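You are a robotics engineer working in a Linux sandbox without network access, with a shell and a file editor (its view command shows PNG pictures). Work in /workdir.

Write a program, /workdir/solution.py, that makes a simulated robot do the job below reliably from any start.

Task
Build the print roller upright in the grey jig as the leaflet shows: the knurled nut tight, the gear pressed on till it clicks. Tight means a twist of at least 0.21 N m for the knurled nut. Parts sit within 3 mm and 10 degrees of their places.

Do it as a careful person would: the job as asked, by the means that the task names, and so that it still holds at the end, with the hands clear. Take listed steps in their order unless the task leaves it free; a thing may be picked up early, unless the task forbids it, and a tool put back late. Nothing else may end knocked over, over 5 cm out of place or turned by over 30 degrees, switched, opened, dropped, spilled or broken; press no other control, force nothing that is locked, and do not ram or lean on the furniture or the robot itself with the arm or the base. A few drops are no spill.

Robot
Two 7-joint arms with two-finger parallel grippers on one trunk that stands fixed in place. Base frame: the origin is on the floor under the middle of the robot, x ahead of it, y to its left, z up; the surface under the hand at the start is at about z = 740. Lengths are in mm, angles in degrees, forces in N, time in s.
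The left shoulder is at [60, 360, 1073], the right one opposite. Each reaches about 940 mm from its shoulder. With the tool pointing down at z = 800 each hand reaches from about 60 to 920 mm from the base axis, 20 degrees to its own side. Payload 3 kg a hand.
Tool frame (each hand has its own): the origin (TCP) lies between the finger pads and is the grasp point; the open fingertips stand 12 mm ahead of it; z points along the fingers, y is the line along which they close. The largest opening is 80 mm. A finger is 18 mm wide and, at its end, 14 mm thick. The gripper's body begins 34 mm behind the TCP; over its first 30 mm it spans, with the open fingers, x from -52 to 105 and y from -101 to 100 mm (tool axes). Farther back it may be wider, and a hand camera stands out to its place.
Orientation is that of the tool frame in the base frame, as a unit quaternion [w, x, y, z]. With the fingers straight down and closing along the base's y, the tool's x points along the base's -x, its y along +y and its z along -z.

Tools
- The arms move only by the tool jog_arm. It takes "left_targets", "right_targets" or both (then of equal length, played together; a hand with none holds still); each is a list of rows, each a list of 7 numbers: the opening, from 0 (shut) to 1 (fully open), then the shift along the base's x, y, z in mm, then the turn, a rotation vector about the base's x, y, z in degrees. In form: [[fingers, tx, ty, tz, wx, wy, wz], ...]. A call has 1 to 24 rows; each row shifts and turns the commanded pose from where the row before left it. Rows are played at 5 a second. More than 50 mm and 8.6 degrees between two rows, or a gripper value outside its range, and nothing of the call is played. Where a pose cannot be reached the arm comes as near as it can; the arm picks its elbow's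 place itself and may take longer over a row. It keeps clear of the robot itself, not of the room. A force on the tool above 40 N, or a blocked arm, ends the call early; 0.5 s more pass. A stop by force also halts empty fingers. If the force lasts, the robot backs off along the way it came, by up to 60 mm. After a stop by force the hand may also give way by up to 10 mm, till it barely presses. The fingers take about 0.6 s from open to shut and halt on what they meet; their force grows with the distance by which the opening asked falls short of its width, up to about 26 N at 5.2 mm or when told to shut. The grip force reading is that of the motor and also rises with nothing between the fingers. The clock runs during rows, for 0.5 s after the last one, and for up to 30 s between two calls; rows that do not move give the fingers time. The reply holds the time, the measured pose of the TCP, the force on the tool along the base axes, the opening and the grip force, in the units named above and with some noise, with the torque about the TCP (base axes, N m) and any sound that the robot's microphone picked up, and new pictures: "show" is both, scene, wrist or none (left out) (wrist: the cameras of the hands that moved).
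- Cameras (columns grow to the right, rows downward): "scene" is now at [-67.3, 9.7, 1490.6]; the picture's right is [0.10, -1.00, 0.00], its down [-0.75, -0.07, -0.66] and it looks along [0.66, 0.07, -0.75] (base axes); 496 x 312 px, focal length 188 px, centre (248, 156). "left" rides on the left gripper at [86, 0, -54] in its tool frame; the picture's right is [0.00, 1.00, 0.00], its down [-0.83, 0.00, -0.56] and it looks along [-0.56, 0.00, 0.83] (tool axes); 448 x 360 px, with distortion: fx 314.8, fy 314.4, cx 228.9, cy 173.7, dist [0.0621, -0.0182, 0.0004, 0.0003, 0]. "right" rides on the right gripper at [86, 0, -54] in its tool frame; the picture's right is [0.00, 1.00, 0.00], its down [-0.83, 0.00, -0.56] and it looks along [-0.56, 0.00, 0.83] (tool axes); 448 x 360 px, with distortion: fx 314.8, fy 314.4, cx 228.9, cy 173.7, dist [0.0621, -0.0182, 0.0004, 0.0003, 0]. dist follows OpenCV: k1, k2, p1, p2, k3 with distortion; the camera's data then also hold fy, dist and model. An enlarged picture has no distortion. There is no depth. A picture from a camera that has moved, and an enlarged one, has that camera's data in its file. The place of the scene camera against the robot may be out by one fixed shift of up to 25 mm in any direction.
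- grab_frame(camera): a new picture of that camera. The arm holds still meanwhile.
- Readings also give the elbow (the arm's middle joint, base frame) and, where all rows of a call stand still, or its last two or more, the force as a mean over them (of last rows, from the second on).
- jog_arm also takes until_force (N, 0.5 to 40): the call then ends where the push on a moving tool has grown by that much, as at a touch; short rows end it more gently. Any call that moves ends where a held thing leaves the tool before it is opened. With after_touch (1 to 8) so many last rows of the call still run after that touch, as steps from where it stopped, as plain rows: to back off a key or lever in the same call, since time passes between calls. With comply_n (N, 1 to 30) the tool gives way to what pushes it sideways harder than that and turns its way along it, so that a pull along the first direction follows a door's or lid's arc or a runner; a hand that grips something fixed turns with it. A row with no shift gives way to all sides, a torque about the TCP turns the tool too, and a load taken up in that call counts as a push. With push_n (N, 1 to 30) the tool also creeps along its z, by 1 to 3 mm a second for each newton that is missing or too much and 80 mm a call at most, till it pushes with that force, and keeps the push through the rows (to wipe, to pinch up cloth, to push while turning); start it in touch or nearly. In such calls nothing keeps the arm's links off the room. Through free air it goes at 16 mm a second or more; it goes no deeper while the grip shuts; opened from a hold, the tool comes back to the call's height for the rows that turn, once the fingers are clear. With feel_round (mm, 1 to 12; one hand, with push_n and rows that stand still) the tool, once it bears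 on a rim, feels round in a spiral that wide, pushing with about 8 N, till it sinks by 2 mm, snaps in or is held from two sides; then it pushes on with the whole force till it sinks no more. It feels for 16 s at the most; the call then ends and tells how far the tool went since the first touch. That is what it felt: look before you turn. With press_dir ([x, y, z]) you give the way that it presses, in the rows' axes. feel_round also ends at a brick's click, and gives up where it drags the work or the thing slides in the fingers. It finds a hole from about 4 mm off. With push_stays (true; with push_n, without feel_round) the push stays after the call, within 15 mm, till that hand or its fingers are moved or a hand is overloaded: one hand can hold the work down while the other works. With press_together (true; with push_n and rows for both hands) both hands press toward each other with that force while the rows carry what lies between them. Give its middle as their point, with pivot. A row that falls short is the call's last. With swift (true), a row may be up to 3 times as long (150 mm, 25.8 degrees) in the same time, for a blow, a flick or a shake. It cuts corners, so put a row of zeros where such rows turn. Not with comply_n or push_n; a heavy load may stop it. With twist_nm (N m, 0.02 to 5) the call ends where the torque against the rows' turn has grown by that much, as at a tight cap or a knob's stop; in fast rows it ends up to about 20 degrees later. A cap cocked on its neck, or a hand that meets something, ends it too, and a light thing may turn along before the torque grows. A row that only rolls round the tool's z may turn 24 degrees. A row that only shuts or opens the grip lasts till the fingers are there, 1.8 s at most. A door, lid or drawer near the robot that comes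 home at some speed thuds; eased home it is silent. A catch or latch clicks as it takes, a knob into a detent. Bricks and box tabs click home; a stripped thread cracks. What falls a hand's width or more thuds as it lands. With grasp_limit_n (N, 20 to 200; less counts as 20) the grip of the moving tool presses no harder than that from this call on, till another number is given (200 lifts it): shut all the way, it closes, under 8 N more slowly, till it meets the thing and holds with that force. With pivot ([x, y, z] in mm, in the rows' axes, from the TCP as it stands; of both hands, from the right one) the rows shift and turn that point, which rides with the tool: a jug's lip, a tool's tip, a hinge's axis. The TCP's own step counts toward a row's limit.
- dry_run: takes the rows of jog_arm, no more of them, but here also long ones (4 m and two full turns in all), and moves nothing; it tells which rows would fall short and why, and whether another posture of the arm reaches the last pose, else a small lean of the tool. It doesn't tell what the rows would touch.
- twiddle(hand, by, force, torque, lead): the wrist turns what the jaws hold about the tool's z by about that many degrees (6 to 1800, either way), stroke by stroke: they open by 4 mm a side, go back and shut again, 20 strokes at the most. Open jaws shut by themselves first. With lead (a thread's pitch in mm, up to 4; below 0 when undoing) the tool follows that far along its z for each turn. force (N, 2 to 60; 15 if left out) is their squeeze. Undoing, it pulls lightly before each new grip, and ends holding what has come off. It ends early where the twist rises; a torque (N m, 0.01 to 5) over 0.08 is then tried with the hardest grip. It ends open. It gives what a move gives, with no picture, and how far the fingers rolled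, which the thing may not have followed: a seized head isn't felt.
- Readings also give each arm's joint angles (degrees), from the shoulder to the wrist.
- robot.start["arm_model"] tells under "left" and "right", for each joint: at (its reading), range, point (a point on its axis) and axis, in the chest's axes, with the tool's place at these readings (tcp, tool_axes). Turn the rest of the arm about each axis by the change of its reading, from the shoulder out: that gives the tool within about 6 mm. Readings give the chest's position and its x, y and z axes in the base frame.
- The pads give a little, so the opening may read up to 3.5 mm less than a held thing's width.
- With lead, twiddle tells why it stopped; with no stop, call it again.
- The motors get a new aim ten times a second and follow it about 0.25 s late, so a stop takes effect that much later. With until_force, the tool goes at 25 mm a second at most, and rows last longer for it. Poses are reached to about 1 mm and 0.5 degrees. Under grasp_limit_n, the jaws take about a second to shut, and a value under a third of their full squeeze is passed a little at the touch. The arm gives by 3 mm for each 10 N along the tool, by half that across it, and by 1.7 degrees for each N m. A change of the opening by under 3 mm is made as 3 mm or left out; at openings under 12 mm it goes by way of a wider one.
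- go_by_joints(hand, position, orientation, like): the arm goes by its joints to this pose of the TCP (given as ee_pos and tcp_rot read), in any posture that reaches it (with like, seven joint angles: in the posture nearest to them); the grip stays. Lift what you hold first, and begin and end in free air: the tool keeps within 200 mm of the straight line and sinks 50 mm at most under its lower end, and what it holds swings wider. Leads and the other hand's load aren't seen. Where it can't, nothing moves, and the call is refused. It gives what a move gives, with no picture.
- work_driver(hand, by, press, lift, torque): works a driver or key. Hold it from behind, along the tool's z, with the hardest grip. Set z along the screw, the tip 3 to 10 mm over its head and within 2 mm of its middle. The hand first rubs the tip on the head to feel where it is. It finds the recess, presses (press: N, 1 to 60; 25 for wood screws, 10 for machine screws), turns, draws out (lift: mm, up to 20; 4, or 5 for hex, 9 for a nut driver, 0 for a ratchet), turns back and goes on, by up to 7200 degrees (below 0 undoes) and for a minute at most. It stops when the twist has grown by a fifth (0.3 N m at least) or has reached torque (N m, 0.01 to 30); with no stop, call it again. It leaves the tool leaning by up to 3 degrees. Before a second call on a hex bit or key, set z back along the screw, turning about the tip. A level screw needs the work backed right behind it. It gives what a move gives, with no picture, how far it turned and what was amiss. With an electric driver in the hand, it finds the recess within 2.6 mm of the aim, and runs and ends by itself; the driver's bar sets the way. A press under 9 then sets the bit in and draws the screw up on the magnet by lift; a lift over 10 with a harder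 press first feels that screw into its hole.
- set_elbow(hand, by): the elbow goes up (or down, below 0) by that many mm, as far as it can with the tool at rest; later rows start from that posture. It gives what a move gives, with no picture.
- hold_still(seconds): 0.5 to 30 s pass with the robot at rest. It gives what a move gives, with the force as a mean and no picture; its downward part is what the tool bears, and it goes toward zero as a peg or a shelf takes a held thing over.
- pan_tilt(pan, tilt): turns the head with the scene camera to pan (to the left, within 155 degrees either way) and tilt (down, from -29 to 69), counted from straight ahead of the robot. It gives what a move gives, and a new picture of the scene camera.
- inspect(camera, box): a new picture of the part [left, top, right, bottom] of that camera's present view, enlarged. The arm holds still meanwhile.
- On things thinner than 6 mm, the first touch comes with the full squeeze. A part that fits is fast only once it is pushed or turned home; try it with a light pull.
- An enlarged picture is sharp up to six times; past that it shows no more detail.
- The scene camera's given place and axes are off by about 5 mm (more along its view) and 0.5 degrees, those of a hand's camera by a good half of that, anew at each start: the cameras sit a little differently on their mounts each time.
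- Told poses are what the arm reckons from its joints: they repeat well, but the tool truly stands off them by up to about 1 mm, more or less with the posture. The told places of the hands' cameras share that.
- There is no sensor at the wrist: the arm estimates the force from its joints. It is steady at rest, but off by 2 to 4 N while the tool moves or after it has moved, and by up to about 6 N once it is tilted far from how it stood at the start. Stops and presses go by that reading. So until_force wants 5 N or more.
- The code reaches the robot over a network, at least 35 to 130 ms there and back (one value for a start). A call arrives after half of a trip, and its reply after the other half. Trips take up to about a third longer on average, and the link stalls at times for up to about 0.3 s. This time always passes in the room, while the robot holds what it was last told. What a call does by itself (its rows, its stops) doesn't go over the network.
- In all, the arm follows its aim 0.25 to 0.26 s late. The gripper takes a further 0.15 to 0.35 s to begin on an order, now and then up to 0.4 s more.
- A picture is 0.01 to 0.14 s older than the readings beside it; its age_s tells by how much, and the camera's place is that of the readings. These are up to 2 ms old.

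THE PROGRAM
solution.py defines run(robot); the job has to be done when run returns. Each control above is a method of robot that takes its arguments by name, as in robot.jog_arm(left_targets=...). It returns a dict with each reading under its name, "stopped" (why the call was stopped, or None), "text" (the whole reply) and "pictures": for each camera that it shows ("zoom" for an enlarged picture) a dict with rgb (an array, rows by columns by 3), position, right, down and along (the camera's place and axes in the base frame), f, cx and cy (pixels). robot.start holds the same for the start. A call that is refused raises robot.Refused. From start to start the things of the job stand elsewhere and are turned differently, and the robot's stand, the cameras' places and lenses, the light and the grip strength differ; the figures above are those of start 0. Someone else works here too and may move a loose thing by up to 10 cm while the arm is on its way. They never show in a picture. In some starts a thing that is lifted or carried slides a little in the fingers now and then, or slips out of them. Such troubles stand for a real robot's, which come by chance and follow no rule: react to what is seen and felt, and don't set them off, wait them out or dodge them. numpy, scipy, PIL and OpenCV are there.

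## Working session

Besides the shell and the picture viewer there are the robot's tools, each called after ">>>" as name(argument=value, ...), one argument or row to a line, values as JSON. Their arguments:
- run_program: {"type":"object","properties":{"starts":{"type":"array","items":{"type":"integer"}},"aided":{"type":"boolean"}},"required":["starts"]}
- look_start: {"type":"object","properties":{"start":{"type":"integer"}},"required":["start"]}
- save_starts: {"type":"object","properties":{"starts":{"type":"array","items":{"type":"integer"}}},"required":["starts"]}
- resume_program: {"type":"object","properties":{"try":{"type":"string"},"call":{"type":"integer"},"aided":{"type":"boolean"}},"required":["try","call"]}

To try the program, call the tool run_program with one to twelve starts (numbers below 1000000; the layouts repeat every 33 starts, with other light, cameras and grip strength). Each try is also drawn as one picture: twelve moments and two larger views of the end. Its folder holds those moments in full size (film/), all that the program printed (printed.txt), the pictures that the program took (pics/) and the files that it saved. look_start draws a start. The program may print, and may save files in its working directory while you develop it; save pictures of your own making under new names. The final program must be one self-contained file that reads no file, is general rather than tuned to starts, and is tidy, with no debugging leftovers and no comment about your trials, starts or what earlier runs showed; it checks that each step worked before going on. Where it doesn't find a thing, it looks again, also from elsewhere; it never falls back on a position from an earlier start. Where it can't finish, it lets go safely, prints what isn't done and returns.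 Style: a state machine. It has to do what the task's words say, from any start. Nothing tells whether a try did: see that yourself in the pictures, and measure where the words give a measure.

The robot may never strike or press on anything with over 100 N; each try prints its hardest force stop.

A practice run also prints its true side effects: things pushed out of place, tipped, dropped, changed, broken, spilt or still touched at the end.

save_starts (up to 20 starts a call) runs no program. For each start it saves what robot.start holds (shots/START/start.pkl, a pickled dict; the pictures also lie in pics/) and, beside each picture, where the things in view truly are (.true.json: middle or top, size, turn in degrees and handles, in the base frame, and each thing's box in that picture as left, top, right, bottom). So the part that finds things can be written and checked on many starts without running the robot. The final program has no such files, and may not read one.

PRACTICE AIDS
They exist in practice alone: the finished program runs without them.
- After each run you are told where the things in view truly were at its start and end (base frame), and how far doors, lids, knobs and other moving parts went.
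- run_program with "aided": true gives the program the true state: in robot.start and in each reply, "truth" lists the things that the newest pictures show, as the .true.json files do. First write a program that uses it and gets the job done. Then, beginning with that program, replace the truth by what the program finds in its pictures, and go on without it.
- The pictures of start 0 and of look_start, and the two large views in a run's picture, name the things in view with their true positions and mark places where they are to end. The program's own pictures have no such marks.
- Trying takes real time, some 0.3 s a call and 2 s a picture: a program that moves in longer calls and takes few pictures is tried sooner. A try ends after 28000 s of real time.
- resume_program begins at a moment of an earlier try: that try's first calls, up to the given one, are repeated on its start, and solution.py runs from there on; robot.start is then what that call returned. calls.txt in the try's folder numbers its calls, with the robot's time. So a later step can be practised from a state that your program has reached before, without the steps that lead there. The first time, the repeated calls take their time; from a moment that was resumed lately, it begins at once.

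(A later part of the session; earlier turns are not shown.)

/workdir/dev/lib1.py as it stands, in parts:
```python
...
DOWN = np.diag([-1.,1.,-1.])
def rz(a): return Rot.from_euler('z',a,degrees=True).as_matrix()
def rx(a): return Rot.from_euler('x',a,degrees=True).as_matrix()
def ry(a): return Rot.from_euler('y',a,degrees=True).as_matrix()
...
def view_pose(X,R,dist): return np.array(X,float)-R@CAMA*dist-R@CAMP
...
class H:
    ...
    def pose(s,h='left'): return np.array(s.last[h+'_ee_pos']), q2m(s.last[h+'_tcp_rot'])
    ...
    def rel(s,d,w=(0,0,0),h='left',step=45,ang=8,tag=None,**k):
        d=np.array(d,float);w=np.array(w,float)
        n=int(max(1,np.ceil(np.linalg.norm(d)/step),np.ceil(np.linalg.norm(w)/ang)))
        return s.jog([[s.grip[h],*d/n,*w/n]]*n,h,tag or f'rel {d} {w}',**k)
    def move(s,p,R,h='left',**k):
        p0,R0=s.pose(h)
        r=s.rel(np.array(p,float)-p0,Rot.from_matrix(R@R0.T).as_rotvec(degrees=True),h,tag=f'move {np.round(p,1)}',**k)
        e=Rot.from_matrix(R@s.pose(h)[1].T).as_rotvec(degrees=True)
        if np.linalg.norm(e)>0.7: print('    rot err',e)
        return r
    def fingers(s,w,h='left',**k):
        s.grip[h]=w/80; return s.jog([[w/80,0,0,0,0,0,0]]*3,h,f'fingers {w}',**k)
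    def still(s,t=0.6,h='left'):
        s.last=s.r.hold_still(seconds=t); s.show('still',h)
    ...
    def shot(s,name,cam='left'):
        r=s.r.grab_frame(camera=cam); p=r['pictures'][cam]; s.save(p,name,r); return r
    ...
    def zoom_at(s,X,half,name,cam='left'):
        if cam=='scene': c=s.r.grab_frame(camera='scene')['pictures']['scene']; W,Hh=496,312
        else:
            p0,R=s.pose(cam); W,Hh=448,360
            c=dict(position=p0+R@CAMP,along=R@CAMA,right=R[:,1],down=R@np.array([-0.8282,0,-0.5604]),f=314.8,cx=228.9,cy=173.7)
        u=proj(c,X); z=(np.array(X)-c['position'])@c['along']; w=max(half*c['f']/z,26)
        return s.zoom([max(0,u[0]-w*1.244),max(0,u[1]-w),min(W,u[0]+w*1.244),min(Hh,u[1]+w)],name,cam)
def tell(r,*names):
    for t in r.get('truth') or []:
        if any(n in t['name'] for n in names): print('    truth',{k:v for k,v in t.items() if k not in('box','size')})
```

```bash
cd /workdir && cat dev/lib1.py > solution.py; cat >> solution.py <<'EOF'
def lean(az,th): return rz(az)@ry(-th)@rz(180)@DOWN
def quat(R): q=Rot.from_matrix(R).as_quat(); return [float(q[3]),*map(float,q[:3])]
def run(robot):
    h=H(robot,1)
    h.move([450,-450,1100],DOWN,'right')
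    def shift(a,b,R,z,w):
        h.grip['left']=w/80
        h.move([*a,900],R); h.move([*a,z+25],R); h.move([*a,z],R,until_force=8,step=3); h.fingers(0)
        h.rel([0,0,60]); h.move([*b,z+60],R); h.move([*b,z+8],R); h.move([*b,z],R,until_force=8,step=3); h.fingers(w); h.rel([0,0,120])
    h.move([650,150,1000],lean(130,0))
    shift((591,-108),(530,-30),lean(90,0),758,70)
    shift((871,250),(680,100),lean(0,20),756,55)
    shift((878,150),(630,10),lean(0,25),760,70)
    r=h.shot('a'); tell(r,'')
    R=rx(22)@rz(180)@DOWN
    h.move([650,170,950],lean(0,0));h.grip['left']=.45
    h.move([765,214,908],R); h.move([765,255,806],R); h.move([765,269.3,770.9],R,until_force=8,step=3); h.fingers(0)
    h.rel([0,0,15]); h.rel([-60,-110,170]); h.rel([0,0,0],[0,-90,0])
    h.move([761.5,135,877],lean(0,90)); h.move([762,135,867],lean(0,90)); h.still(); tell(h.shot('b'),'spindle')
    h.rel([0,0,-30],step=3,until_force=8); h.fingers(40); tell(h.shot('c'),'spindle')
    h.rel([-50,0,30]); h.rel([-50,0,100]); h.move([660,135,1000],lean(22,90)); h.move([660,135,1000],R); h.move([600,135,1000],lean(90,0))
    Rv=rz(75)@ry(-50)@DOWN
    h.move(view_pose([765,135,870],Rv,480),Rv,'right')
    h.zoom_at([765,135,870],100,'r','right')
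EOF
```

```text
(no output)
```

>>> run_program(
  starts=[0],
  aided=true,
)

```text
start 0: the program ran to its end; ended at 88 s after 55 calls; force stops 0; side effects: none; picture: runs/017_start0/film.png
truly, at the start (base frame, mm): square spindle middle [763.0, 270.0, 769.0], turned 0.0 degrees; bearer disc middle [618.0, 109.0, 744.0], turned -75.0 degrees; red print ring middle [591.0, -108.0, 750.0], turned -66.0 degrees; white spacer middle [698.0, 13.0, 744.0], turned -93.0 degrees; blue print ring middle [400.0, 153.0, 750.0], turned 72.0 degrees; white spacer middle [443.0, 328.0, 744.0], turned -161.0 degrees; red print ring middle [658.0, 202.0, 750.0], turned 61.0 degrees; white spacer middle [871.0, 250.0, 744.0], turned -33.0 degrees; blue print ring middle [878.0, 150.0, 750.0], turned -6.0 degrees; bearer disc middle [558.0, 208.0, 744.0], turned 97.0 degrees; knurled nut middle [474.0, 44.0, 746.0], turned 86.0 degrees; black drive gear middle [532.0, 51.0, 745.0], turned -94.0 degrees; leaflet middle [727.0, 413.0, 873.0], turned 1.0 degrees
truly, at the end (base frame, mm): square spindle middle [765.0, 135.0, 840.0], turned 0.0 degrees; bearer disc middle [618.0, 109.0, 744.0], turned -75.0 degrees; red print ring middle [530.0, -30.0, 750.0], turned -66.0 degrees; white spacer middle [698.0, 13.0, 744.0], turned -93.0 degrees; blue print ring middle [400.0, 153.0, 750.0], turned 72.0 degrees; white spacer middle [443.0, 328.0, 744.0], turned -161.0 degrees; red print ring middle [658.0, 202.0, 750.0], turned 61.0 degrees; white spacer middle [680.0, 100.0, 744.0], turned -33.0 degrees; blue print ring middle [631.0, 9.0, 750.0], turned -5.0 degrees; bearer disc middle [558.0, 208.0, 744.0], turned 97.0 degrees; knurled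 nut middle [474.0, 44.0, 746.0], turned 86.0 degrees; black drive gear middle [532.0, 51.0, 745.0], turned -94.0 degrees; leaflet middle [727.0, 416.0, 873.0], turned 1.0 degrees
28, -0.34]}
  62.0 rel [ 0.  0. 15.] [0. 0. 0.]: p[766.4, 268.7, 786.3] q[1, 54, 13, 78, -39, 58, -145] F[-1.7, -0.2, -2.5] T[-0.02, -0.06, -0.03] w13.8 g26.6 
  64.5 rel [ -60. -110.  170.] [0. 0. 0.]: p[705.6, 158.7, 955.8] q[7, 35, 20, 85, -33, 73, -142] F[-2.8, 0.8, -2.9] T[0.02, -0.19, -0.06] w13.8 g26.4 
  67.4 rel [0. 0. 0.] [  0. -90.   0.]: p[706.0, 159.7, 955.9] q[27, 28, 1, 118, -124, 70, -26] F[-2.1, 0.2, -0.9] T[0.13, 0.02, -0.03] w13.8 g25.6 
  68.5 move [761.5 135.  877. ]: p[761.0, 134.2, 876.9] q[24, 41, -1, 108, -153, 62, -12] F[-1.7, 3.0, -1.3] T[0.03, -0.08, -0.28] w13.8 g26.1 
  69.3 move [762 135 867]: p[762.5, 135.7, 867.4] q[24, 43, -1, 107, -154, 62, -11] F[-1.7, 2.3, -1.5] T[0.03, -0.15, -0.1] w13.8 g26.0 
  70.5 still: p[762.5, 135.7, 866.9] q[24, 43, -1, 107, -154, 62, -11] F[-1.8, 2.2, -1.9] T[0.03, -0.15, -0.08] w13.8 g25.8 {'left_mean force': [-1.76, 2.35, -1.87]}
    truth {'name': 'square spindle', 'centre': [764.0, 135.0, 864.0], 'yaw': 0.0, 'tilt': 0, 'foot_top_z': [774.0, 954.0]}
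  73.3 rel [  0.   0. -30.] [0. 0. 0.]: p[763.1, 135.4, 842.4] q[24, 46, -2, 105, -154, 64, -10] F[-2.8, 2.9, 1.6] T[0.09, -0.09, -0.13] w13.8 g26.0 {'stopped': "stopped in row 10 (left hand): the force on the tool changed by as much as was asked; the commanded pose now lies on the row's line, as far along as the tool got"}
  74.8 fingers 40: p[762.3, 135.5, 842.4] q[24, 46, -1, 105, -154, 64, -10] F[-3.1, 2.7, 2.2] T[0.12, 0.04, -0.18] w40.0 g0.1 {'left_mean force': [-2.92, 2.89, 2.21]}
    truth {'name': 'square spindle', 'centre': [765.0, 135.0, 840.0], 'yaw': 0.0, 'tilt': 0, 'foot_top_z': [750.0, 930.0]}
  75.8 rel [-50.   0.  30.] [0. 0. 0.]: p[712.2, 135.8, 872.1] q[26, 37, -1, 118, -152, 67, -10] F[-2.0, 1.9, 1.5] T[0.09, 0.06, -0.14] w40.0 g0.1 
  77.1 rel [-50.   0. 100.] [0. 0. 0.]: p[662.7, 136.0, 972.1] q[28, 18, -1, 131, -149, 62, -14] F[-3.2, 2.1, 2.2] T[-0.02, 0.04, -0.26] w40.0 g0.1 
  78.4 move [ 660  135 1000]: p[659.7, 134.4, 999.3] q[32, 19, 1, 125, -119, 71, -30] F[-3.3, 1.7, 1.8] T[0.04, 0.04, -0.2] w40.0 g0.1 
  81.4 move [ 660  135 1000]: p[659.4, 134.7, 1001.3] q[15, 25, 12, 93, -25, 73, -143] F[-2.0, -0.4, -0.5] T[0.04, -0.08, 0.01] w40.0 g0.0 
  84.3 move [ 600  135 1000]: p[600.8, 134.6, 1000.5] q[15, 10, 7, 115, -1, 53, -66] F[-1.3, 0.9, -1.1] T[0.01, 0.01, 0.05] w40.0 g0.1 
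  87.8 move [ 666.4 -232.8  950.6]: p[665.2, -234.9, 950.0] q[29, 21, -29, 117, 77, 59, -125] F[3.0, -3.3, 1.3] T[0.25, 0.15, 0.38] w79.9 g0.2
```

```bash
cd /workdir && cat dev/lib1.py > solution.py; cat >> solution.py <<'EOF'
def lean(az,th): return rz(az)@ry(-th)@rz(180)@DOWN
def run(robot):
    h=H(robot,1)
    J=np.array([765,135.])
    def put(n,c,yaw,az,azj,th,d,t,seat,zlow,name):
        R=lean(az,th); zt=741+12*np.cos(np.radians(th))+9*np.sin(np.radians(th))+max(0,t-14)
        h.grip['left']=min(80,d+20)/80
        h.move([*h.pose()[0][:2],1000],h.pose()[1])
        h.move([*c,1000],R); h.move([*c,zt+25],R); h.move([*c,zt],R,until_force=8,step=3); h.fingers(0)
        zt=h.pose()[0][2]
        h.rel([0,0,20]); tell(h.zoom_at(h.pose()[0],45,f'h{n}'),name)
        h.rel([0,0,200]); Rj=lean(azj,th)
        h.move([*J,zt+200],Rj); h.still(); tell(h.zoom_at([*J,900],70,f'a{n}','right'),name)
        h.zoom_at(h.pose()[0],45,f'i{n}')
        h.move([*J,max(zlow,zt+seat-740)],Rj,until_force=8,step=4); tell(h.zoom_at([*J,860],100,f'b{n}','right'),name)
        h.fingers(min(80,d+20)); tell(h.zoom_at([*J,860],100,f'c{n}','right'),name)
        h.move([*J,980],Rj,until_force=10)
    put(0,(558,208),97,97,90,40,53,8,776,836,'bearer')
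    put(1,(658,202),61,61,0,40,51,20,784,836,'red')
    put(2,(698,13),0,20,0,40,36,9,804,836,'white')
    put(3,(400,153),72,72,0,40,51,20,813,836,'blue')
EOF
```

```text
(no output)
```

>>> resume_program(
  try="017_start0",
  call=55,
  aided=true,
)

```text
start 0: the program ran to its end; ended at 197 s after 71 calls; force stops 0; side effects: none; picture: runs/018_start0/film.png
truly, at the start (base frame, mm): square spindle middle [763.0, 270.0, 769.0], turned 0.0 degrees; bearer disc middle [618.0, 109.0, 744.0], turned -75.0 degrees; red print ring middle [591.0, -108.0, 750.0], turned -66.0 degrees; white spacer middle [698.0, 13.0, 744.0], turned -93.0 degrees; blue print ring middle [400.0, 153.0, 750.0], turned 72.0 degrees; white spacer middle [443.0, 328.0, 744.0], turned -161.0 degrees; red print ring middle [658.0, 202.0, 750.0], turned 61.0 degrees; white spacer middle [871.0, 250.0, 744.0], turned -33.0 degrees; blue print ring middle [878.0, 150.0, 750.0], turned -6.0 degrees; bearer disc middle [558.0, 208.0, 744.0], turned 97.0 degrees; knurled nut middle [474.0, 44.0, 746.0], turned 86.0 degrees; black drive gear middle [532.0, 51.0, 745.0], turned -94.0 degrees; leaflet middle [727.0, 413.0, 873.0], turned 1.0 degrees
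truly, at the end (base frame, mm): square spindle middle [765.0, 135.0, 840.0], turned 0.0 degrees; bearer disc middle [618.0, 109.0, 744.0], turned -75.0 degrees; red print ring middle [530.0, -30.0, 750.0], turned -66.0 degrees; white spacer middle [766.0, 135.0, 808.0], turned -112.0 degrees; blue print ring middle [434.0, 161.0, 750.0], turned 72.0 degrees; white spacer middle [443.0, 328.0, 744.0], turned -161.0 degrees; red print ring middle [764.0, 134.0, 794.0], turned 0.0 degrees; white spacer middle [680.0, 100.0, 744.0], turned -33.0 degrees; blue print ring middle [631.0, 9.0, 750.0], turned -5.0 degrees; bearer disc middle [765.0, 135.0, 780.0], turned 90.0 degrees; knurled nut middle [474.0, 44.0, 746.0], turned 86.0 degrees; black drive gear middle [532.0, 51.0, 745.0], turned -94.0 degrees; yellow delivery plate middle [987.0, 175.0, 758.0], turned 0.0 degrees; leaflet middle [727.0, 416.0, 873.0], turned 1.0 degrees; feed table middle [987.0, 83.0, 757.0], turned 0.0 degrees; tall white bearing middle [1087.0, 106.0, 759.0], turned -1.0 degrees
w70.5 g0.0 
 185.1 fingers 0: p[399.6, 153.4, 762.4] q[26, 26, 14, 138, -57, 53, -15] F[-2.1, 0.7, 0.6] T[0.08, 0.03, -0.03] w50.8 g25.8 {'left_mean force': [-1.81, 0.75, 0.75]}
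 185.9 rel [ 0.  0. 20.] [0. 0. 0.]: p[398.9, 153.2, 781.9] q[26, 23, 15, 139, -55, 54, -17] F[-2.6, 0.1, -0.5] T[0.11, -0.1, -0.14] w50.8 g26.4 
    truth {'name': 'blue print ring', 'centre': [399.0, 153.0, 769.0], 'yaw': 72.0, 'tilt': 0, 'foot_top_z': [759.0, 780.0]}
    truth {'name': 'blue print ring', 'centre': [631.0, 9.0, 750.0], 'yaw': -5.0, 'tilt': 0, 'foot_top_z': [740.0, 760.0]}
 187.4 rel [  0.   0. 200.] [0. 0. 0.]: p[399.6, 153.9, 955.6] q[24, -4, 20, 143, -36, 66, -40] F[-2.0, 0.6, 0.3] T[0.06, 0.03, -0.15] w4.6 g0.1 {'stopped': 'stopped in row 5 (left hand): the held thing left the tool; the commanded pose is now the measured one'}
 189.8 move [765.  135.  962.4]: p[763.7, 134.4, 963.6] q[3, 30, 13, 102, -64, 16, -109] F[-2.7, 0.8, 0.5] T[-0.12, -0.21, 0.06] w0.0 g15.7 
 190.9 still: p[764.8, 135.4, 962.7] q[3, 30, 13, 102, -64, 16, -108] F[-2.0, 1.1, 0.2] T[-0.15, -0.21, 0.0] w0.0 g14.5 {'left_mean force': [-1.78, 1.27, 0.14]}
    truth {'name': 'blue print ring', 'centre': [434.0, 161.0, 750.0], 'yaw': 72.0, 'tilt': 0, 'foot_top_z': [740.0, 760.0]}
    truth {'name': 'blue print ring', 'centre': [631.0, 9.0, 750.0], 'yaw': -5.0, 'tilt': 0, 'foot_top_z': [740.0, 760.0]}
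 193.1 move [765. 135. 836.]: p[765.2, 134.9, 944.3] q[5, 32, 10, 102, -68, 14, -105] F[-2.0, 0.3, 1.4] T[-0.01, -0.18, -0.02] w0.0 g15.0 {'stopped': "stopped in row 7 (left hand): the force on the tool changed by as much as was asked; the commanded pose now lies on the row's line, as far along as the tool got"}
    truth {'name': 'blue print ring', 'centre': [434.0, 161.0, 750.0], 'yaw': 72.0, 'tilt': 0, 'foot_top_z': [740.0, 760.0]}
    truth {'name': 'blue print ring', 'centre': [631.0, 9.0, 750.0], 'yaw': -5.0, 'tilt': 0, 'foot_top_z': [740.0, 760.0]}
 194.9 fingers 71: p[764.2, 135.4, 944.5] q[5, 32, 10, 102, -68, 14, -105] F[-2.0, 0.6, 0.3] T[0.0, -0.17, -0.03] w71.3 g0.1 {'left_mean force': [-2.04, 0.57, 0.48]}
    truth {'name': 'blue print ring', 'centre': [434.0, 161.0, 750.0], 'yaw': 72.0, 'tilt': 0, 'foot_top_z': [740.0, 760.0]}
    truth {'name': 'blue print ring', 'centre': [631.0, 9.0, 750.0], 'yaw': -5.0, 'tilt': 0, 'foot_top_z': [740.0, 760.0]}
 196.9 move [765. 135. 980.]: p[764.9, 134.8, 979.7] q[2, 29, 14, 103, -61, 17, -112] F[-0.9, 1.2, 0.1] T[-0.12, -0.18, -0.13] w71.3 g0.1
```

```bash
cd /workdir && cut -c1-230 runs/018_start0/printed.txt | grep -v "744.0\]\|750.0\]" | head -70; cat dev/mont.py; cd runs/018_start0; python ../../dev/mont.py ../../dev/a.png 5 h0.png i0.png a0.png b0.png c0.png h1.png i1.png a1.png b1.png c1.png h2.png i2.png a2.png b2.png c2.png
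```

```text
  89.0 move [ 600.9  134.7 1000. ]: p[601.0, 134.7, 999.6] q[15, 10, 7, 115, -1, 53, -66] F[-1.2, 0.7, -0.8] T[-0.05, 0.01, 0.06] w72.9 g0.1 
  91.0 move [ 558  208 1000]: p[557.9, 207.8, 1000.7] q[23, 13, 4, 113, -33, 81, -40] F[-2.0, -0.4, -0.5] T[0.17, 0.07, -0.11] w72.9 g0.0 
  92.5 move [558. 208. 781.]: p[557.7, 207.5, 780.8] q[23, 36, 2, 112, -39, 62, -27] F[-2.4, 0.1, 0.1] T[0.12, 0.06, -0.04] w72.9 g0.0 
  94.9 move [558. 208. 756.]: p[558.0, 208.7, 755.4] q[23, 39, 2, 111, -40, 60, -26] F[-2.4, -0.8, 0.2] T[0.1, 0.04, -0.05] w72.9 g0.2 
  96.9 fingers 0: p[557.9, 208.8, 755.2] q[23, 39, 2, 111, -40, 60, -26] F[-2.2, -0.8, 0.2] T[0.1, 0.06, -0.02] w52.7 g25.8 {'left_mean force': [-2.34, -0.72, 0.19]}
  97.7 rel [ 0.  0. 20.] [0. 0. 0.]: p[557.8, 209.4, 774.9] q[23, 37, 2, 113, -39, 61, -27] F[-2.3, 0.2, -0.6] T[0.19, 0.0, -0.06] w52.7 g26.0 
    truth {'name': 'bearer disc', 'centre': [558.0, 208.0, 764.0], 'yaw': 97.0, 'tilt': 0, 'foot_top_z': [760.0, 768.0]}
  99.3 rel [  0.   0. 200.] [0. 0. 0.]: p[557.7, 209.0, 974.8] q[22, 15, 5, 114, -33, 78, -39] F[-1.9, 0.3, -0.8] T[0.11, -0.03, -0.1] w52.7 g25.9 
 101.0 move [765.  135.  955.2]: p[765.5, 135.1, 956.2] q[26, 60, 2, 44, -37, 95, -59] F[-2.3, 0.3, 0.6] T[0.14, 0.0, -0.1] w52.7 g25.9 
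 102.1 still: p[765.3, 135.0, 955.8] q[26, 59, 2, 44, -37, 95, -59] F[-3.0, 0.7, -0.3] T[0.12, -0.05, -0.13] w52.7 g25.9 {'left_mean force': [-2.9, 0.71, -0.18]}
    truth {'name': 'bearer disc', 'centre': [765.0, 134.0, 945.0], 'yaw': 90.0, 'tilt': 1, 'foot_top_z': [940.0, 949.0]}
 109.3 move [765. 135. 836.]: p[765.0, 135.3, 836.1] q[25, 69, 1, 44, -36, 87, -54] F[-1.5, 0.2, 0.0] T[0.0, 0.02, -0.01] w52.4 g25.6 
    truth {'name': 'bearer disc', 'centre': [765.0, 135.0, 820.0], 'yaw': 90.0, 'tilt': 3, 'foot_top_z': [815.0, 826.0]}
 111.0 fingers 73: p[765.2, 135.3, 835.6] q[25, 69, 1, 43, -36, 88, -54] F[-2.0, 0.1, 0.9] T[0.01, 0.03, -0.06] w73.2 g0.1 {'left_mean force': [-2.05, 0.24, 0.74]}
    truth {'name': 'bearer disc', 'centre': [765.0, 135.0, 780.0], 'yaw': 90.0, 'tilt': 0, 'foot_top_z': [776.0, 784.0]}
 117.3 move [765. 135. 980.]: p[765.2, 134.5, 980.5] q[27, 60, 1, 40, -35, 98, -61] F[-2.2, -0.5, 0.1] T[0.26, -0.03, -0.11] w73.2 g0.0 
 118.6 move [ 765.2  134.5 1000. ]: p[764.8, 134.7, 999.9] q[27, 60, 0, 37, -35, 101, -63] F[-1.5, 0.3, -0.2] T[0.19, 0.1, -0.05] w70.2 g0.0 
 120.2 move [ 658  202 1000]: p[658.4, 201.9, 999.6] q[20, 16, 4, 112, -50, 58, -65] F[-1.3, -0.2, 0.5] T[0.08, 0.03, 0.05] w70.2 g0.0 
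    rot err [0.07 0.35 0.68]
 121.7 move [658. 202. 787.]: p[657.2, 200.9, 787.4] q[22, 39, 0, 108, -61, 46, -46] F[-2.7, 0.3, 0.2] T[0.09, -0.08, -0.07] w70.2 g0.1 
 124.1 move [658. 202. 762.]: p[658.6, 202.6, 762.2] q[22, 42, 0, 106, -62, 45, -45] F[-2.1, 0.1, 0.4] T[0.08, -0.11, -0.09] w70.2 g0.1 
 125.6 fingers 0: p[658.6, 202.6, 762.2] q[22, 42, 0, 106, -62, 45, -45] F[-1.9, 0.1, 0.3] T[0.08, -0.12, -0.09] w50.8 g26.0 {'left_mean force': [-1.96, 0.02, 0.4]}
 126.4 rel [ 0.  0. 20.] [0. 0. 0.]: p[658.4, 203.3, 782.2] q[21, 40, 0, 107, -61, 46, -46] F[-2.1, 0.4, -1.1] T[0.07, -0.09, -0.15] w50.8 g26.1 
    truth {'name': 'red print ring', 'centre': [658.0, 202.0, 770.0], 'yaw': 61.0, 'tilt': 0, 'foot_top_z': [760.0, 780.0]}
 128.2 rel [  0.   0. 200.] [0. 0. 0.]: p[658.3, 203.0, 982.5] q[20, 18, 4, 111, -50, 58, -64] F[-2.4, 0.5, 0.1] T[-0.01, -0.16, -0.12] w50.8 g25.8 
 130.3 move [765.  135.  962.2]: p[764.5, 134.3, 962.7] q[6, 30, 9, 103, -61, 14, -110] F[-2.8, 1.4, -0.3] T[-0.19, -0.31, 0.01] w50.8 g26.1 
 131.5 still: p[764.7, 134.5, 962.4] q[6, 30, 9, 103, -61, 14, -110] F[-2.3, 1.4, 0.1] T[-0.22, -0.27, -0.03] w50.8 g26.2 {'left_mean force': [-2.47, 1.46, -0.04]}
    truth {'name': 'red print ring', 'centre': [764.0, 134.0, 950.0], 'yaw': 0.0, 'tilt': 0, 'foot_top_z': [940.0, 960.0]}
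 139.2 move [765. 135. 836.]: p[764.3, 134.5, 837.1] q[16, 44, -3, 95, -81, 6, -87] F[-1.8, 0.1, 0.0] T[-0.08, -0.26, -0.01] w50.8 g25.9 
    truth {'name': 'red print ring', 'centre': [764.0, 135.0, 825.0], 'yaw': 0.0, 'tilt': 0, 'foot_top_z': [815.0, 835.0]}
 140.8 fingers 71: p[764.4, 134.6, 837.2] q[16, 44, -3, 95, -81, 6, -87] F[-2.5, 0.3, 0.8] T[-0.07, -0.24, -0.01] w70.7 g0.0 {'left_mean force': [-2.34, 0.21, 0.65]}
    truth {'name': 'red print ring', 'centre': [764.0, 134.0, 794.0], 'yaw': 0.0, 'tilt': 0, 'foot_top_z': [784.0, 804.0]}
 147.1 move [765. 135. 980.]: p[765.6, 135.4, 979.6] q[5, 29, 10, 103, -59, 16, -113] F[-2.2, 2.2, -1.8] T[-0.18, -0.38, -0.2] w70.7 g0.0 
 148.4 move [ 765.6  135.4 1000. ]: p[765.8, 134.8, 1000.6] q[4, 27, 12, 103, -56, 17, -116] F[-2.3, 1.7, 0.0] T[-0.1, -0.11, -0.14] w55.9 g0.0 
 149.9 move [ 698   13 1000]: p[697.8, 12.5, 999.7] q[23, 27, 11, 99, -58, 43, -87] F[-2.0, 1.5, 0.2] T[-0.01, -0.16, -0.16] w55.9 g0.0 
 151.5 move [698.  13. 781.]: p[698.6, 13.3, 781.7] q[28, 49, 3, 91, -75, 33, -65] F[-3.0, 0.4, 0.1] T[-0.01, -0.19, -0.05] w55.9 g0.2 
 153.8 move [698.  13. 756.]: p[697.5, 12.9, 757.9] q[29, 52, 2, 90, -76, 32, -64] F[-2.0, 0.9, 5.1] T[-0.11, 0.09, 0.0] w55.9 g0.0 
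 155.4 fingers 0: p[697.5, 13.2, 757.8] q[28, 52, 2, 90, -76, 32, -64] F[-2.3, 1.4, 4.9] T[-0.13, 0.14, -0.05] w34.6 g25.6 {'left_mean force': [-2.01, 0.73, 4.87]}
 156.3 rel [ 0.  0. 20.] [0. 0. 0.]: p[697.1, 13.8, 774.8] q[28, 50, 2, 91, -75, 32, -65] F[-2.8, 0.5, 0.5] T[-0.1, -0.27, -0.14] w34.6 g25.5 
    truth {'name': 'white spacer', 'centre': [698.0, 14.0, 762.0], 'yaw': -92.0, 'tilt': 0, 'foot_top_z': [757.0, 767.0]}
 158.0 rel [  0.   0. 200.] [0. 0. 0.]: p[696.5, 13.7, 974.7] q[24, 29, 10, 99, -60, 41, -84] F[-2.1, 1.0, -0.3] T[-0.12, -0.27, -0.04] w34.6 g26.0 
 159.4 move [765.  135.  957.8]: p[764.8, 133.4, 959.0] q[6, 31, 9, 102, -62, 14, -110] F[-2.6, 0.1, 0.0] T[0.05, -0.21, 0.1] w34.6 g25.6 
 160.5 still: p[765.8, 134.9, 958.4] q[6, 31, 9, 102, -62, 14, -109] F[-2.3, 0.3, 0.4] T[0.03, -0.14, 0.05] w34.6 g26.1 {'left_mean force': [-2.22, 0.33, 0.36]}
    truth {'name': 'white spacer', 'centre': [766.0, 135.0, 946.0], 'yaw': -112.0, 'tilt': 1, 'foot_top_z': [941.0, 950.0]}
    truth {'name': 'tall white bearing', 'centre': [1087.0, 106.0, 759.0], 'yaw': -1.0, 'tilt': 0, 'foot_top_z': [740.0, 778.0]}
 168.0 move [765. 135. 836.]: p[765.3, 134.7, 837.8] q[15, 44, -2, 95, -80, 7, -87] F[-2.4, 1.3, -0.4] T[-0.12, -0.33, -0.03] w34.6 g25.4 
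    truth {'name': 'white spacer', 'centre': [766.0, 135.0, 825.0], 'yaw': -112.0, 'tilt': 1, 'foot_top_z': [820.0, 830.0]}
    truth {'name': 'tall white bearing', 'centre': [1087.0, 106.0, 759.0], 'yaw': -1.0, 'tilt': 0, 'foot_top_z': [740.0, 778.0]}
 169.6 fingers 56: p[765.3, 134.8, 837.7] q[15, 44, -2, 95, -80, 7, -87] F[-2.4, 1.6, -0.6] T[-0.11, -0.36, -0.06] w55.6 g0.1 {'left_mean force': [-2.47, 1.45, -0.43]}
    truth {'name': 'white spacer', 'centre': [766.0, 135.0, 808.0], 'yaw': -112.0, 'tilt': 0, 'foot_top_z': [804.0, 813.0]}
    truth {'name': 'tall white bearing', 'centre': [1087.0, 106.0, 759.0], 'yaw': -1.0, 'tilt': 0, 'foot_top_z': [740.0, 778.0]}
 175.9 move [765. 135. 980.]: p[765.2, 135.1, 980.1] q[5, 28, 11, 103, -59, 16, -113] F[-1.9, -0.4, -0.1] T[0.03, -0.3, 0.05] w55.6 g0.2 
 177.2 move [ 765.2  135.1 1000. ]: p[764.9, 134.7, 999.2] q[4, 27, 12, 103, -57, 17, -115] F[-2.1, 1.4, -0.5] T[-0.1, -0.31, -0.2] w70.5 g0.0 
 179.7 move [ 400  153 1000]: p[400.5, 152.6, 1000.5] q[26, -9, 19, 141, -34, 71, -44] F[-2.2, 0.1, 0.3] T[0.16, 0.05, -0.09] w70.5 g0.1 
 181.2 move [400. 153. 787.]: p[400.6, 152.7, 787.1] q[26, 22, 16, 139, -55, 54, -18] F[-1.7, -0.1, -0.1] T[0.2, -0.01, 0.04] w70.5 g0.3 
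 183.6 move [400. 153. 762.]: p[399.6, 153.3, 762.4] q[26, 26, 14, 138, -57, 53, -15] F[-1.7, 0.8, 0.7] T[0.06, 0.1, 0.01] w70.5 g0.0 
 185.1 fingers 0: p[399.6, 153.4, 762.4] q[26, 26, 14, 138, -57, 53, -15] F[-2.1, 0.7, 0.6] T[0.08, 0.03, -0.03] w50.8 g25.8 {'left_mean force': [-1.81, 0.75, 0.75]}
 185.9 rel [ 0.  0. 20.] [0. 0. 0.]: p[398.9, 153.2, 781.9] q[26, 23, 15, 139, -55, 54, -17] F[-2.6, 0.1, -0.5] T[0.11, -0.1, -0.14] w50.8 g26.4 
    truth {'name': 'blue print ring', 'centre': [399.0, 153.0, 769.0], 'yaw': 72.0, 'tilt': 0, 'foot_top_z': [759.0, 780.0]}
 187.4 rel [  0.   0. 200.] [0. 0. 0.]: p[399.6, 153.9, 955.6] q[24, -4, 20, 143, -36, 66, -40] F[-2.0, 0.6, 0.3] T[0.06, 0.03, -0.15] w4.6 g0.1 {'stopped': 'stopped in row 5 (left hand): the held thing left the tool; the commande
 189.8 move [765.  135.  962.4]: p[763.7, 134.4, 963.6] q[3, 30, 13, 102, -64, 16, -109] F[-2.7, 0.8, 0.5] T[-0.12, -0.21, 0.06] w0.0 g15.7 
 190.9 still: p[764.8, 135.4, 962.7] q[3, 30, 13, 102, -64, 16, -108] F[-2.0, 1.1, 0.2] T[-0.15, -0.21, 0.0] w0.0 g14.5 {'left_mean force': [-1.78, 1.27, 0.14]}
 193.1 move [765. 135. 836.]: p[765.2, 134.9, 944.3] q[5, 32, 10, 102, -68, 14, -105] F[-2.0, 0.3, 1.4] T[-0.01, -0.18, -0.02] w0.0 g15.0 {'stopped': "stopped in row 7 (left hand): the force on the tool changed by as much as was a
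 194.9 fingers 71: p[764.2, 135.4, 944.5] q[5, 32, 10, 102, -68, 14, -105] F[-2.0, 0.6, 0.3] T[0.0, -0.17, -0.03] w71.3 g0.1 {'left_mean force': [-2.04, 0.57, 0.48]}
 196.9 move [765. 135. 980.]: p[764.9, 134.8, 979.7] q[2, 29, 14, 103, -61, 17, -112] F[-0.9, 1.2, 0.1] T[-0.12, -0.18, -0.13] w71.3 g0.1 
import sys,cv2,numpy as np
out=sys.argv[1]; cols=int(sys.argv[2]); fs=sys.argv[3:]
import os
S=float(os.environ.get('S',1))
ims=[cv2.imread(f) for f in fs]
W=max(i.shape[1] for i in ims);H=max(i.shape[0] for i in ims)
t=[]
for f,i in zip(fs,ims):
    c=np.zeros((H,W,3),np.uint8);c[:i.shape[0],:i.shape[1]]=i
    if S!=1: c=cv2.resize(c,None,fx=S,fy=S,interpolation=cv2.INTER_AREA if S<1 else cv2.INTER_CUBIC)
    cv2.putText(c,'/'.join(f.replace('runs/','').replace('/pics','').split('/')[-2:])[:-4],(3,12),0,0.4,(0,255,255),1);t.append(c)
while len(t)%cols:t.append(np.zeros_like(t[0]))
cv2.imwrite(out,np.vstack([np.hstack(t[i:i+cols]) for i in range(0,len(t),cols)]))
```

View /workdir/dev/a.png

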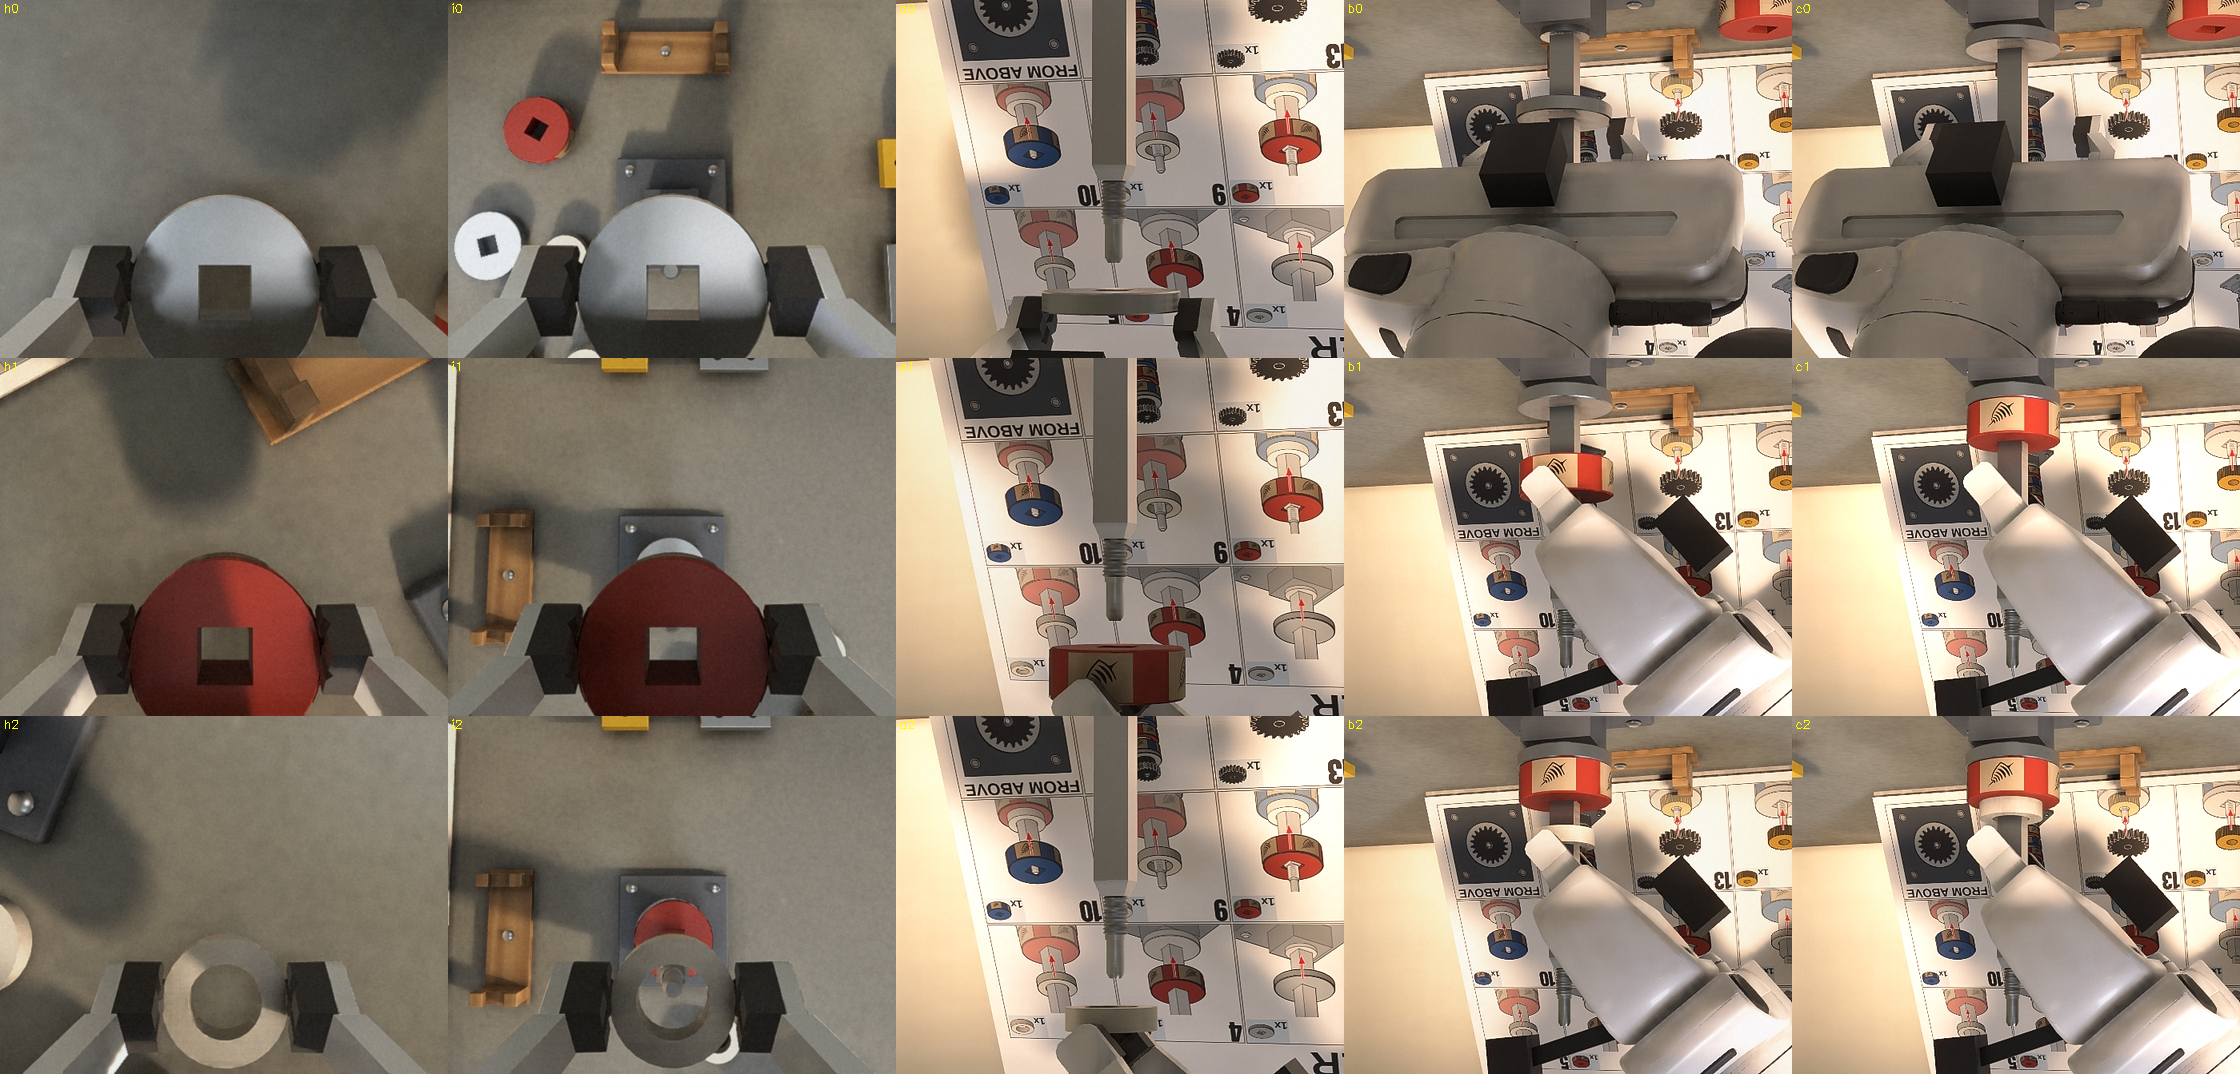

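```bash
cd /workdir && tail -3 runs/018_start0/calls.txt | cut -c1-200; head -3 runs/018_start0/calls.txt | cut -c1-200; cat dev/lib1.py > solution.py; cat >> solution.py <<'EOF'
def lean(az,th): return rz(az)@ry(-th)@rz(180)@DOWN
def run(robot):
    h=H(robot,1)
    J=np.array([765,135.])
    def put(n,c,yaw,az,azj,th,d,t,seat,zlow,name):
        R=lean(az,th); zt=741+12*np.cos(np.radians(th))+9*np.sin(np.radians(th))+max(0,t-16)
        h.grip['left']=min(80,d+20)/80
        h.move([*h.pose()[0][:2],1000],h.pose()[1])
        h.move([*c,1000],R); h.move([*c,zt+25],R); h.move([*c,zt],R,until_force=8,step=3); h.fingers(0)
        zt=h.pose()[0][2]
        h.rel([0,0,20]); tell(h.zoom_at(h.pose()[0],45,f'h{n}'),name)
        h.rel([0,0,200]); Rj=lean(azj,th)
        h.move([*J,zt+200],Rj); h.still(); tell(h.zoom_at([*J,900],70,f'a{n}','right'),name)
        h.zoom_at(h.pose()[0],45,f'i{n}')
        if name=='nut': return
        h.move([*J,max(zlow,zt+seat-740)],Rj,until_force=8,step=4); tell(h.zoom_at([*J,860],100,f'b{n}','right'),name)
        h.fingers(min(80,d+20)); tell(h.zoom_at([*J,860],100,f'c{n}','right'),name)
        h.move([*J,980],Rj)
    put(3,(434,161),72,72,0,40,51,20,813,836,'blue')
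    put(4,(443,328),0,90,0,40,36,9,833,836,'white')
    put(5,(530,-30),-66,114,90,30,51,20,842,836,'red')
    put(6,(680,100),0,160,180,0,36,9,862,900,'white')
    put(7,(631,9),-5,85,90,0,51,20,871,900,'blue')
    put(8,(618,109),-75,105,90,0,53,8,891,900,'bearer')
    put(9,(474,44),0,180,90,0,32,12,899,900,'nut')
EOF
```

```text
124 194.9 s jog_arm
125 194.9 s inspect
126 196.9 s jog_arm
1 2.9 s jog_arm
2 4.8 s jog_arm
3 6.9 s jog_arm
```

>>> resume_program(
  try="018_start0",
  call=126,
  aided=true,
)

```text
start 0: the program ran to its end; ended at 347 s after 115 calls; force stops 0; side effects: pr nut is still touched; picture: runs/019_start0/film.png
truly, at the start (base frame, mm): square spindle middle [763.0, 270.0, 769.0], turned 0.0 degrees; bearer disc middle [618.0, 109.0, 744.0], turned -75.0 degrees; red print ring middle [591.0, -108.0, 750.0], turned -66.0 degrees; white spacer middle [698.0, 13.0, 744.0], turned -93.0 degrees; blue print ring middle [400.0, 153.0, 750.0], turned 72.0 degrees; white spacer middle [443.0, 328.0, 744.0], turned -161.0 degrees; red print ring middle [658.0, 202.0, 750.0], turned 61.0 degrees; white spacer middle [871.0, 250.0, 744.0], turned -33.0 degrees; blue print ring middle [878.0, 150.0, 750.0], turned -6.0 degrees; bearer disc middle [558.0, 208.0, 744.0], turned 97.0 degrees; knurled nut middle [474.0, 44.0, 746.0], turned 86.0 degrees; black drive gear middle [532.0, 51.0, 745.0], turned -94.0 degrees; leaflet middle [727.0, 413.0, 873.0], turned 1.0 degrees
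truly, at the end (base frame, mm): square spindle middle [765.0, 135.0, 840.0], turned 0.0 degrees; bearer disc middle [765.0, 134.0, 874.0], turned -90.0 degrees; red print ring middle [538.0, -34.0, 750.0], turned -67.0 degrees; white spacer middle [765.0, 135.0, 808.0], turned -112.0 degrees; blue print ring middle [764.0, 135.0, 823.0], turned 1.0 degrees; white spacer middle [765.0, 135.0, 837.0], turned 106.0 degrees; red print ring middle [765.0, 135.0, 794.0], turned 0.0 degrees; white spacer middle [765.0, 135.0, 846.0], turned -17.0 degrees; blue print ring middle [765.0, 135.0, 860.0], turned -2.0 degrees; bearer disc middle [765.0, 135.0, 780.0], turned 90.0 degrees; knurled nut middle [766.0, 136.0, 946.0], turned -3.0 degrees; black drive gear middle [532.0, 51.0, 745.0], turned -94.0 degrees; yellow delivery plate middle [987.0, 175.0, 758.0], turned 0.0 degrees; feed table middle [987.0, 83.0, 757.0], turned 0.0 degrees; leaflet middle [727.0, 416.0, 873.0], turned 1.0 degrees; tall white bearing middle [1087.0, 106.0, 759.0], turned -1.0 degrees
_z': [776.0, 784.0]}
 327.7 move [765.  135.  904.4]: p[765.2, 135.1, 903.9] q[4, 46, 19, 76, -16, 60, -64] F[-1.9, 0.0, -0.5] T[-0.02, -0.12, 0.11] w52.4 g25.6 
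    truth {'name': 'bearer disc', 'centre': [765.0, 135.0, 895.0], 'yaw': -90.0, 'tilt': 0, 'foot_top_z': [891.0, 899.0]}
    truth {'name': 'bearer disc', 'centre': [765.0, 135.0, 780.0], 'yaw': 90.0, 'tilt': 0, 'foot_top_z': [776.0, 784.0]}
 329.3 fingers 73: p[765.4, 134.9, 905.0] q[4, 46, 19, 76, -16, 60, -64] F[-1.4, 0.2, 0.2] T[0.02, -0.09, 0.05] w73.4 g0.0 {'left_mean force': [-1.58, 0.16, -0.02]}
    truth {'name': 'bearer disc', 'centre': [765.0, 134.0, 874.0], 'yaw': -90.0, 'tilt': 0, 'foot_top_z': [870.0, 878.0]}
    truth {'name': 'bearer disc', 'centre': [765.0, 135.0, 780.0], 'yaw': 90.0, 'tilt': 0, 'foot_top_z': [776.0, 784.0]}
 330.4 move [765. 135. 980.]: p[765.1, 134.4, 979.5] q[3, 42, 20, 72, -14, 68, -65] F[-1.0, 0.4, -1.1] T[-0.03, 0.01, 0.02] w73.4 g0.1 
 331.6 move [ 765.1  134.4 1000. ]: p[765.2, 135.0, 999.9] q[4, 41, 20, 70, -13, 70, -65] F[-0.7, 0.2, -0.5] T[0.06, -0.07, 0.04] w52.4 g0.1 
 334.6 move [ 474   44 1000]: p[473.2, 43.7, 998.9] q[17, 0, 20, 129, 0, 50, 37] F[-1.2, 0.1, -0.4] T[0.07, 0.02, 0.03] w52.4 g0.0 
 336.1 move [474.  44. 778.]: p[474.1, 43.7, 779.5] q[21, 28, 14, 131, -17, 22, 50] F[-1.6, 0.1, 0.5] T[-0.05, -0.05, -0.01] w52.4 g0.1 
 338.6 move [474.  44. 753.]: p[474.4, 44.3, 753.0] q[22, 32, 11, 129, -19, 19, 51] F[-1.9, -0.2, 0.3] T[-0.03, -0.15, 0.04] w52.4 g0.0 
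 340.3 fingers 0: p[474.4, 44.2, 752.9] q[22, 32, 11, 129, -19, 19, 51] F[-2.1, -0.1, 0.0] T[-0.06, -0.14, 0.03] w31.3 g25.9 {'left_mean force': [-2.02, -0.09, 0.18]}
 341.2 rel [ 0.  0. 20.] [0. 0. 0.]: p[474.0, 43.9, 772.9] q[21, 29, 13, 130, -18, 21, 50] F[-2.1, 0.2, -0.6] T[-0.12, -0.11, 0.0] w31.3 g25.5 
    truth {'name': 'knurled nut', 'centre': [474.0, 44.0, 766.0], 'yaw': 86.0, 'tilt': 0, 'foot_top_z': [760.0, 772.0]}
 342.8 rel [  0.   0. 200.] [0. 0. 0.]: p[473.9, 44.1, 973.0] q[15, 2, 22, 130, -1, 46, 38] F[-1.1, -0.3, -1.1] T[0.03, -0.03, -0.08] w31.3 g26.5 
 345.9 move [765.  135.  952.9]: p[766.5, 134.9, 952.4] q[2, 43, 22, 74, -16, 65, -64] F[-2.0, -1.1, -1.5] T[0.09, -0.05, 0.07] w31.3 g26.2 
 347.1 still: p[765.8, 135.5, 952.5] q[2, 43, 22, 74, -16, 65, -64] F[-2.2, 0.2, -1.1] T[-0.04, -0.01, 0.05] w31.3 g26.2 {'left_mean force': [-2.18, 0.06, -1.26]}
    truth {'name': 'knurled nut', 'centre': [766.0, 136.0, 946.0], 'yaw': -4.0, 'tilt': 0, 'foot_top_z': [940.0, 952.0]}
```

```bash
cd /workdir && tail -1 runs/019_start0/calls.txt; cut -c1-200 runs/019_start0/printed.txt | grep "stopped\|fingers 0\|heard"; cd runs/019_start0; S=0.8 python ../../dev/mont.py ../../dev/a.png 5 {h,i,a,b,c}7.png {h,i,a,b,c}8.png {h,i,a}9.png
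```

```text
241 347.2 s inspect
 209.7 fingers 0: p[433.9, 161.5, 760.0] q[24, 28, 13, 134, -59, 53, -18] F[-2.7, 0.8, 0.1] T[0.1, -0.05, -0.02] w0.0 g20.2 {'left_mean force': [-2.85, 0.83, 0.0]}
 219.2 move [765. 135. 836.]: p[765.0, 134.5, 944.2] q[4, 32, 11, 101, -68, 15, -105] F[-1.7, -0.1, 1.4] T[0.01, -0.19, 0.1] w0.0 g20.2 {'stopped': "stopped in row 7 (left hand): the force on the tool
 232.4 fingers 0: p[443.0, 328.2, 756.6] q[7, 24, 7, 142, -64, 47, -16] F[-2.3, -0.7, 0.4] T[0.14, -0.02, -0.11] w34.3 g25.8 {'left_mean force': [-2.06, -0.7, 0.23]}
 259.5 fingers 0: p[529.6, -30.0, 759.2] q[31, 54, 15, 82, -24, 75, -9] F[-2.0, -0.6, -0.7] T[0.22, 0.03, 0.05] w50.8 g25.9 {'left_mean force': [-1.79, -0.63, -0.42]}
 261.6 rel [  0.   0. 200.] [0. 0. 0.]: p[529.4, -29.8, 912.4] q[29, 39, 17, 84, -21, 87, -13] F[-1.6, -0.1, -0.1] T[0.05, 0.06, -0.06] w2.4 g0.0 {'stopped': 'stopped in row 4 (left hand): the held th
 266.8 move [765.  135.  861.2]: p[764.8, 134.3, 944.5] q[19, 54, 10, 55, -34, 86, -56] F[-1.3, -0.3, 1.0] T[0.1, 0.03, -0.11] w0.0 g16.3 {'stopped': "stopped in row 6 (left hand): the force on the to
 279.3 fingers 0: p[679.6, 99.7, 752.1] q[15, 49, 8, 95, -10, 37, 8] F[-0.6, -0.3, 0.6] T[0.06, -0.02, 0.13] w34.3 g25.7 {'left_mean force': [-0.83, -0.09, 0.56]}
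 299.6 fingers 0: p[630.8, 9.2, 756.4] q[14, 50, 18, 95, -22, 38, -50] F[-1.2, -0.5, 0.1] T[0.02, -0.06, 0.03] w50.8 g26.1 {'left_mean force': [-1.23, -0.48, 0.0]}
 319.4 fingers 0: p[617.1, 108.9, 753.4] q[9, 41, 14, 110, -19, 29, -37] F[-1.9, -0.6, 0.0] T[0.12, -0.06, 0.11] w52.4 g25.3 {'left_mean force': [-1.69, -0.54, 0.28]}
 340.3 fingers 0: p[474.4, 44.2, 752.9] q[22, 32, 11, 129, -19, 19, 51] F[-2.1, -0.1, 0.0] T[-0.06, -0.14, 0.03] w31.3 g25.9 {'left_mean force': [-2.02, -0.09, 0.18]}
```

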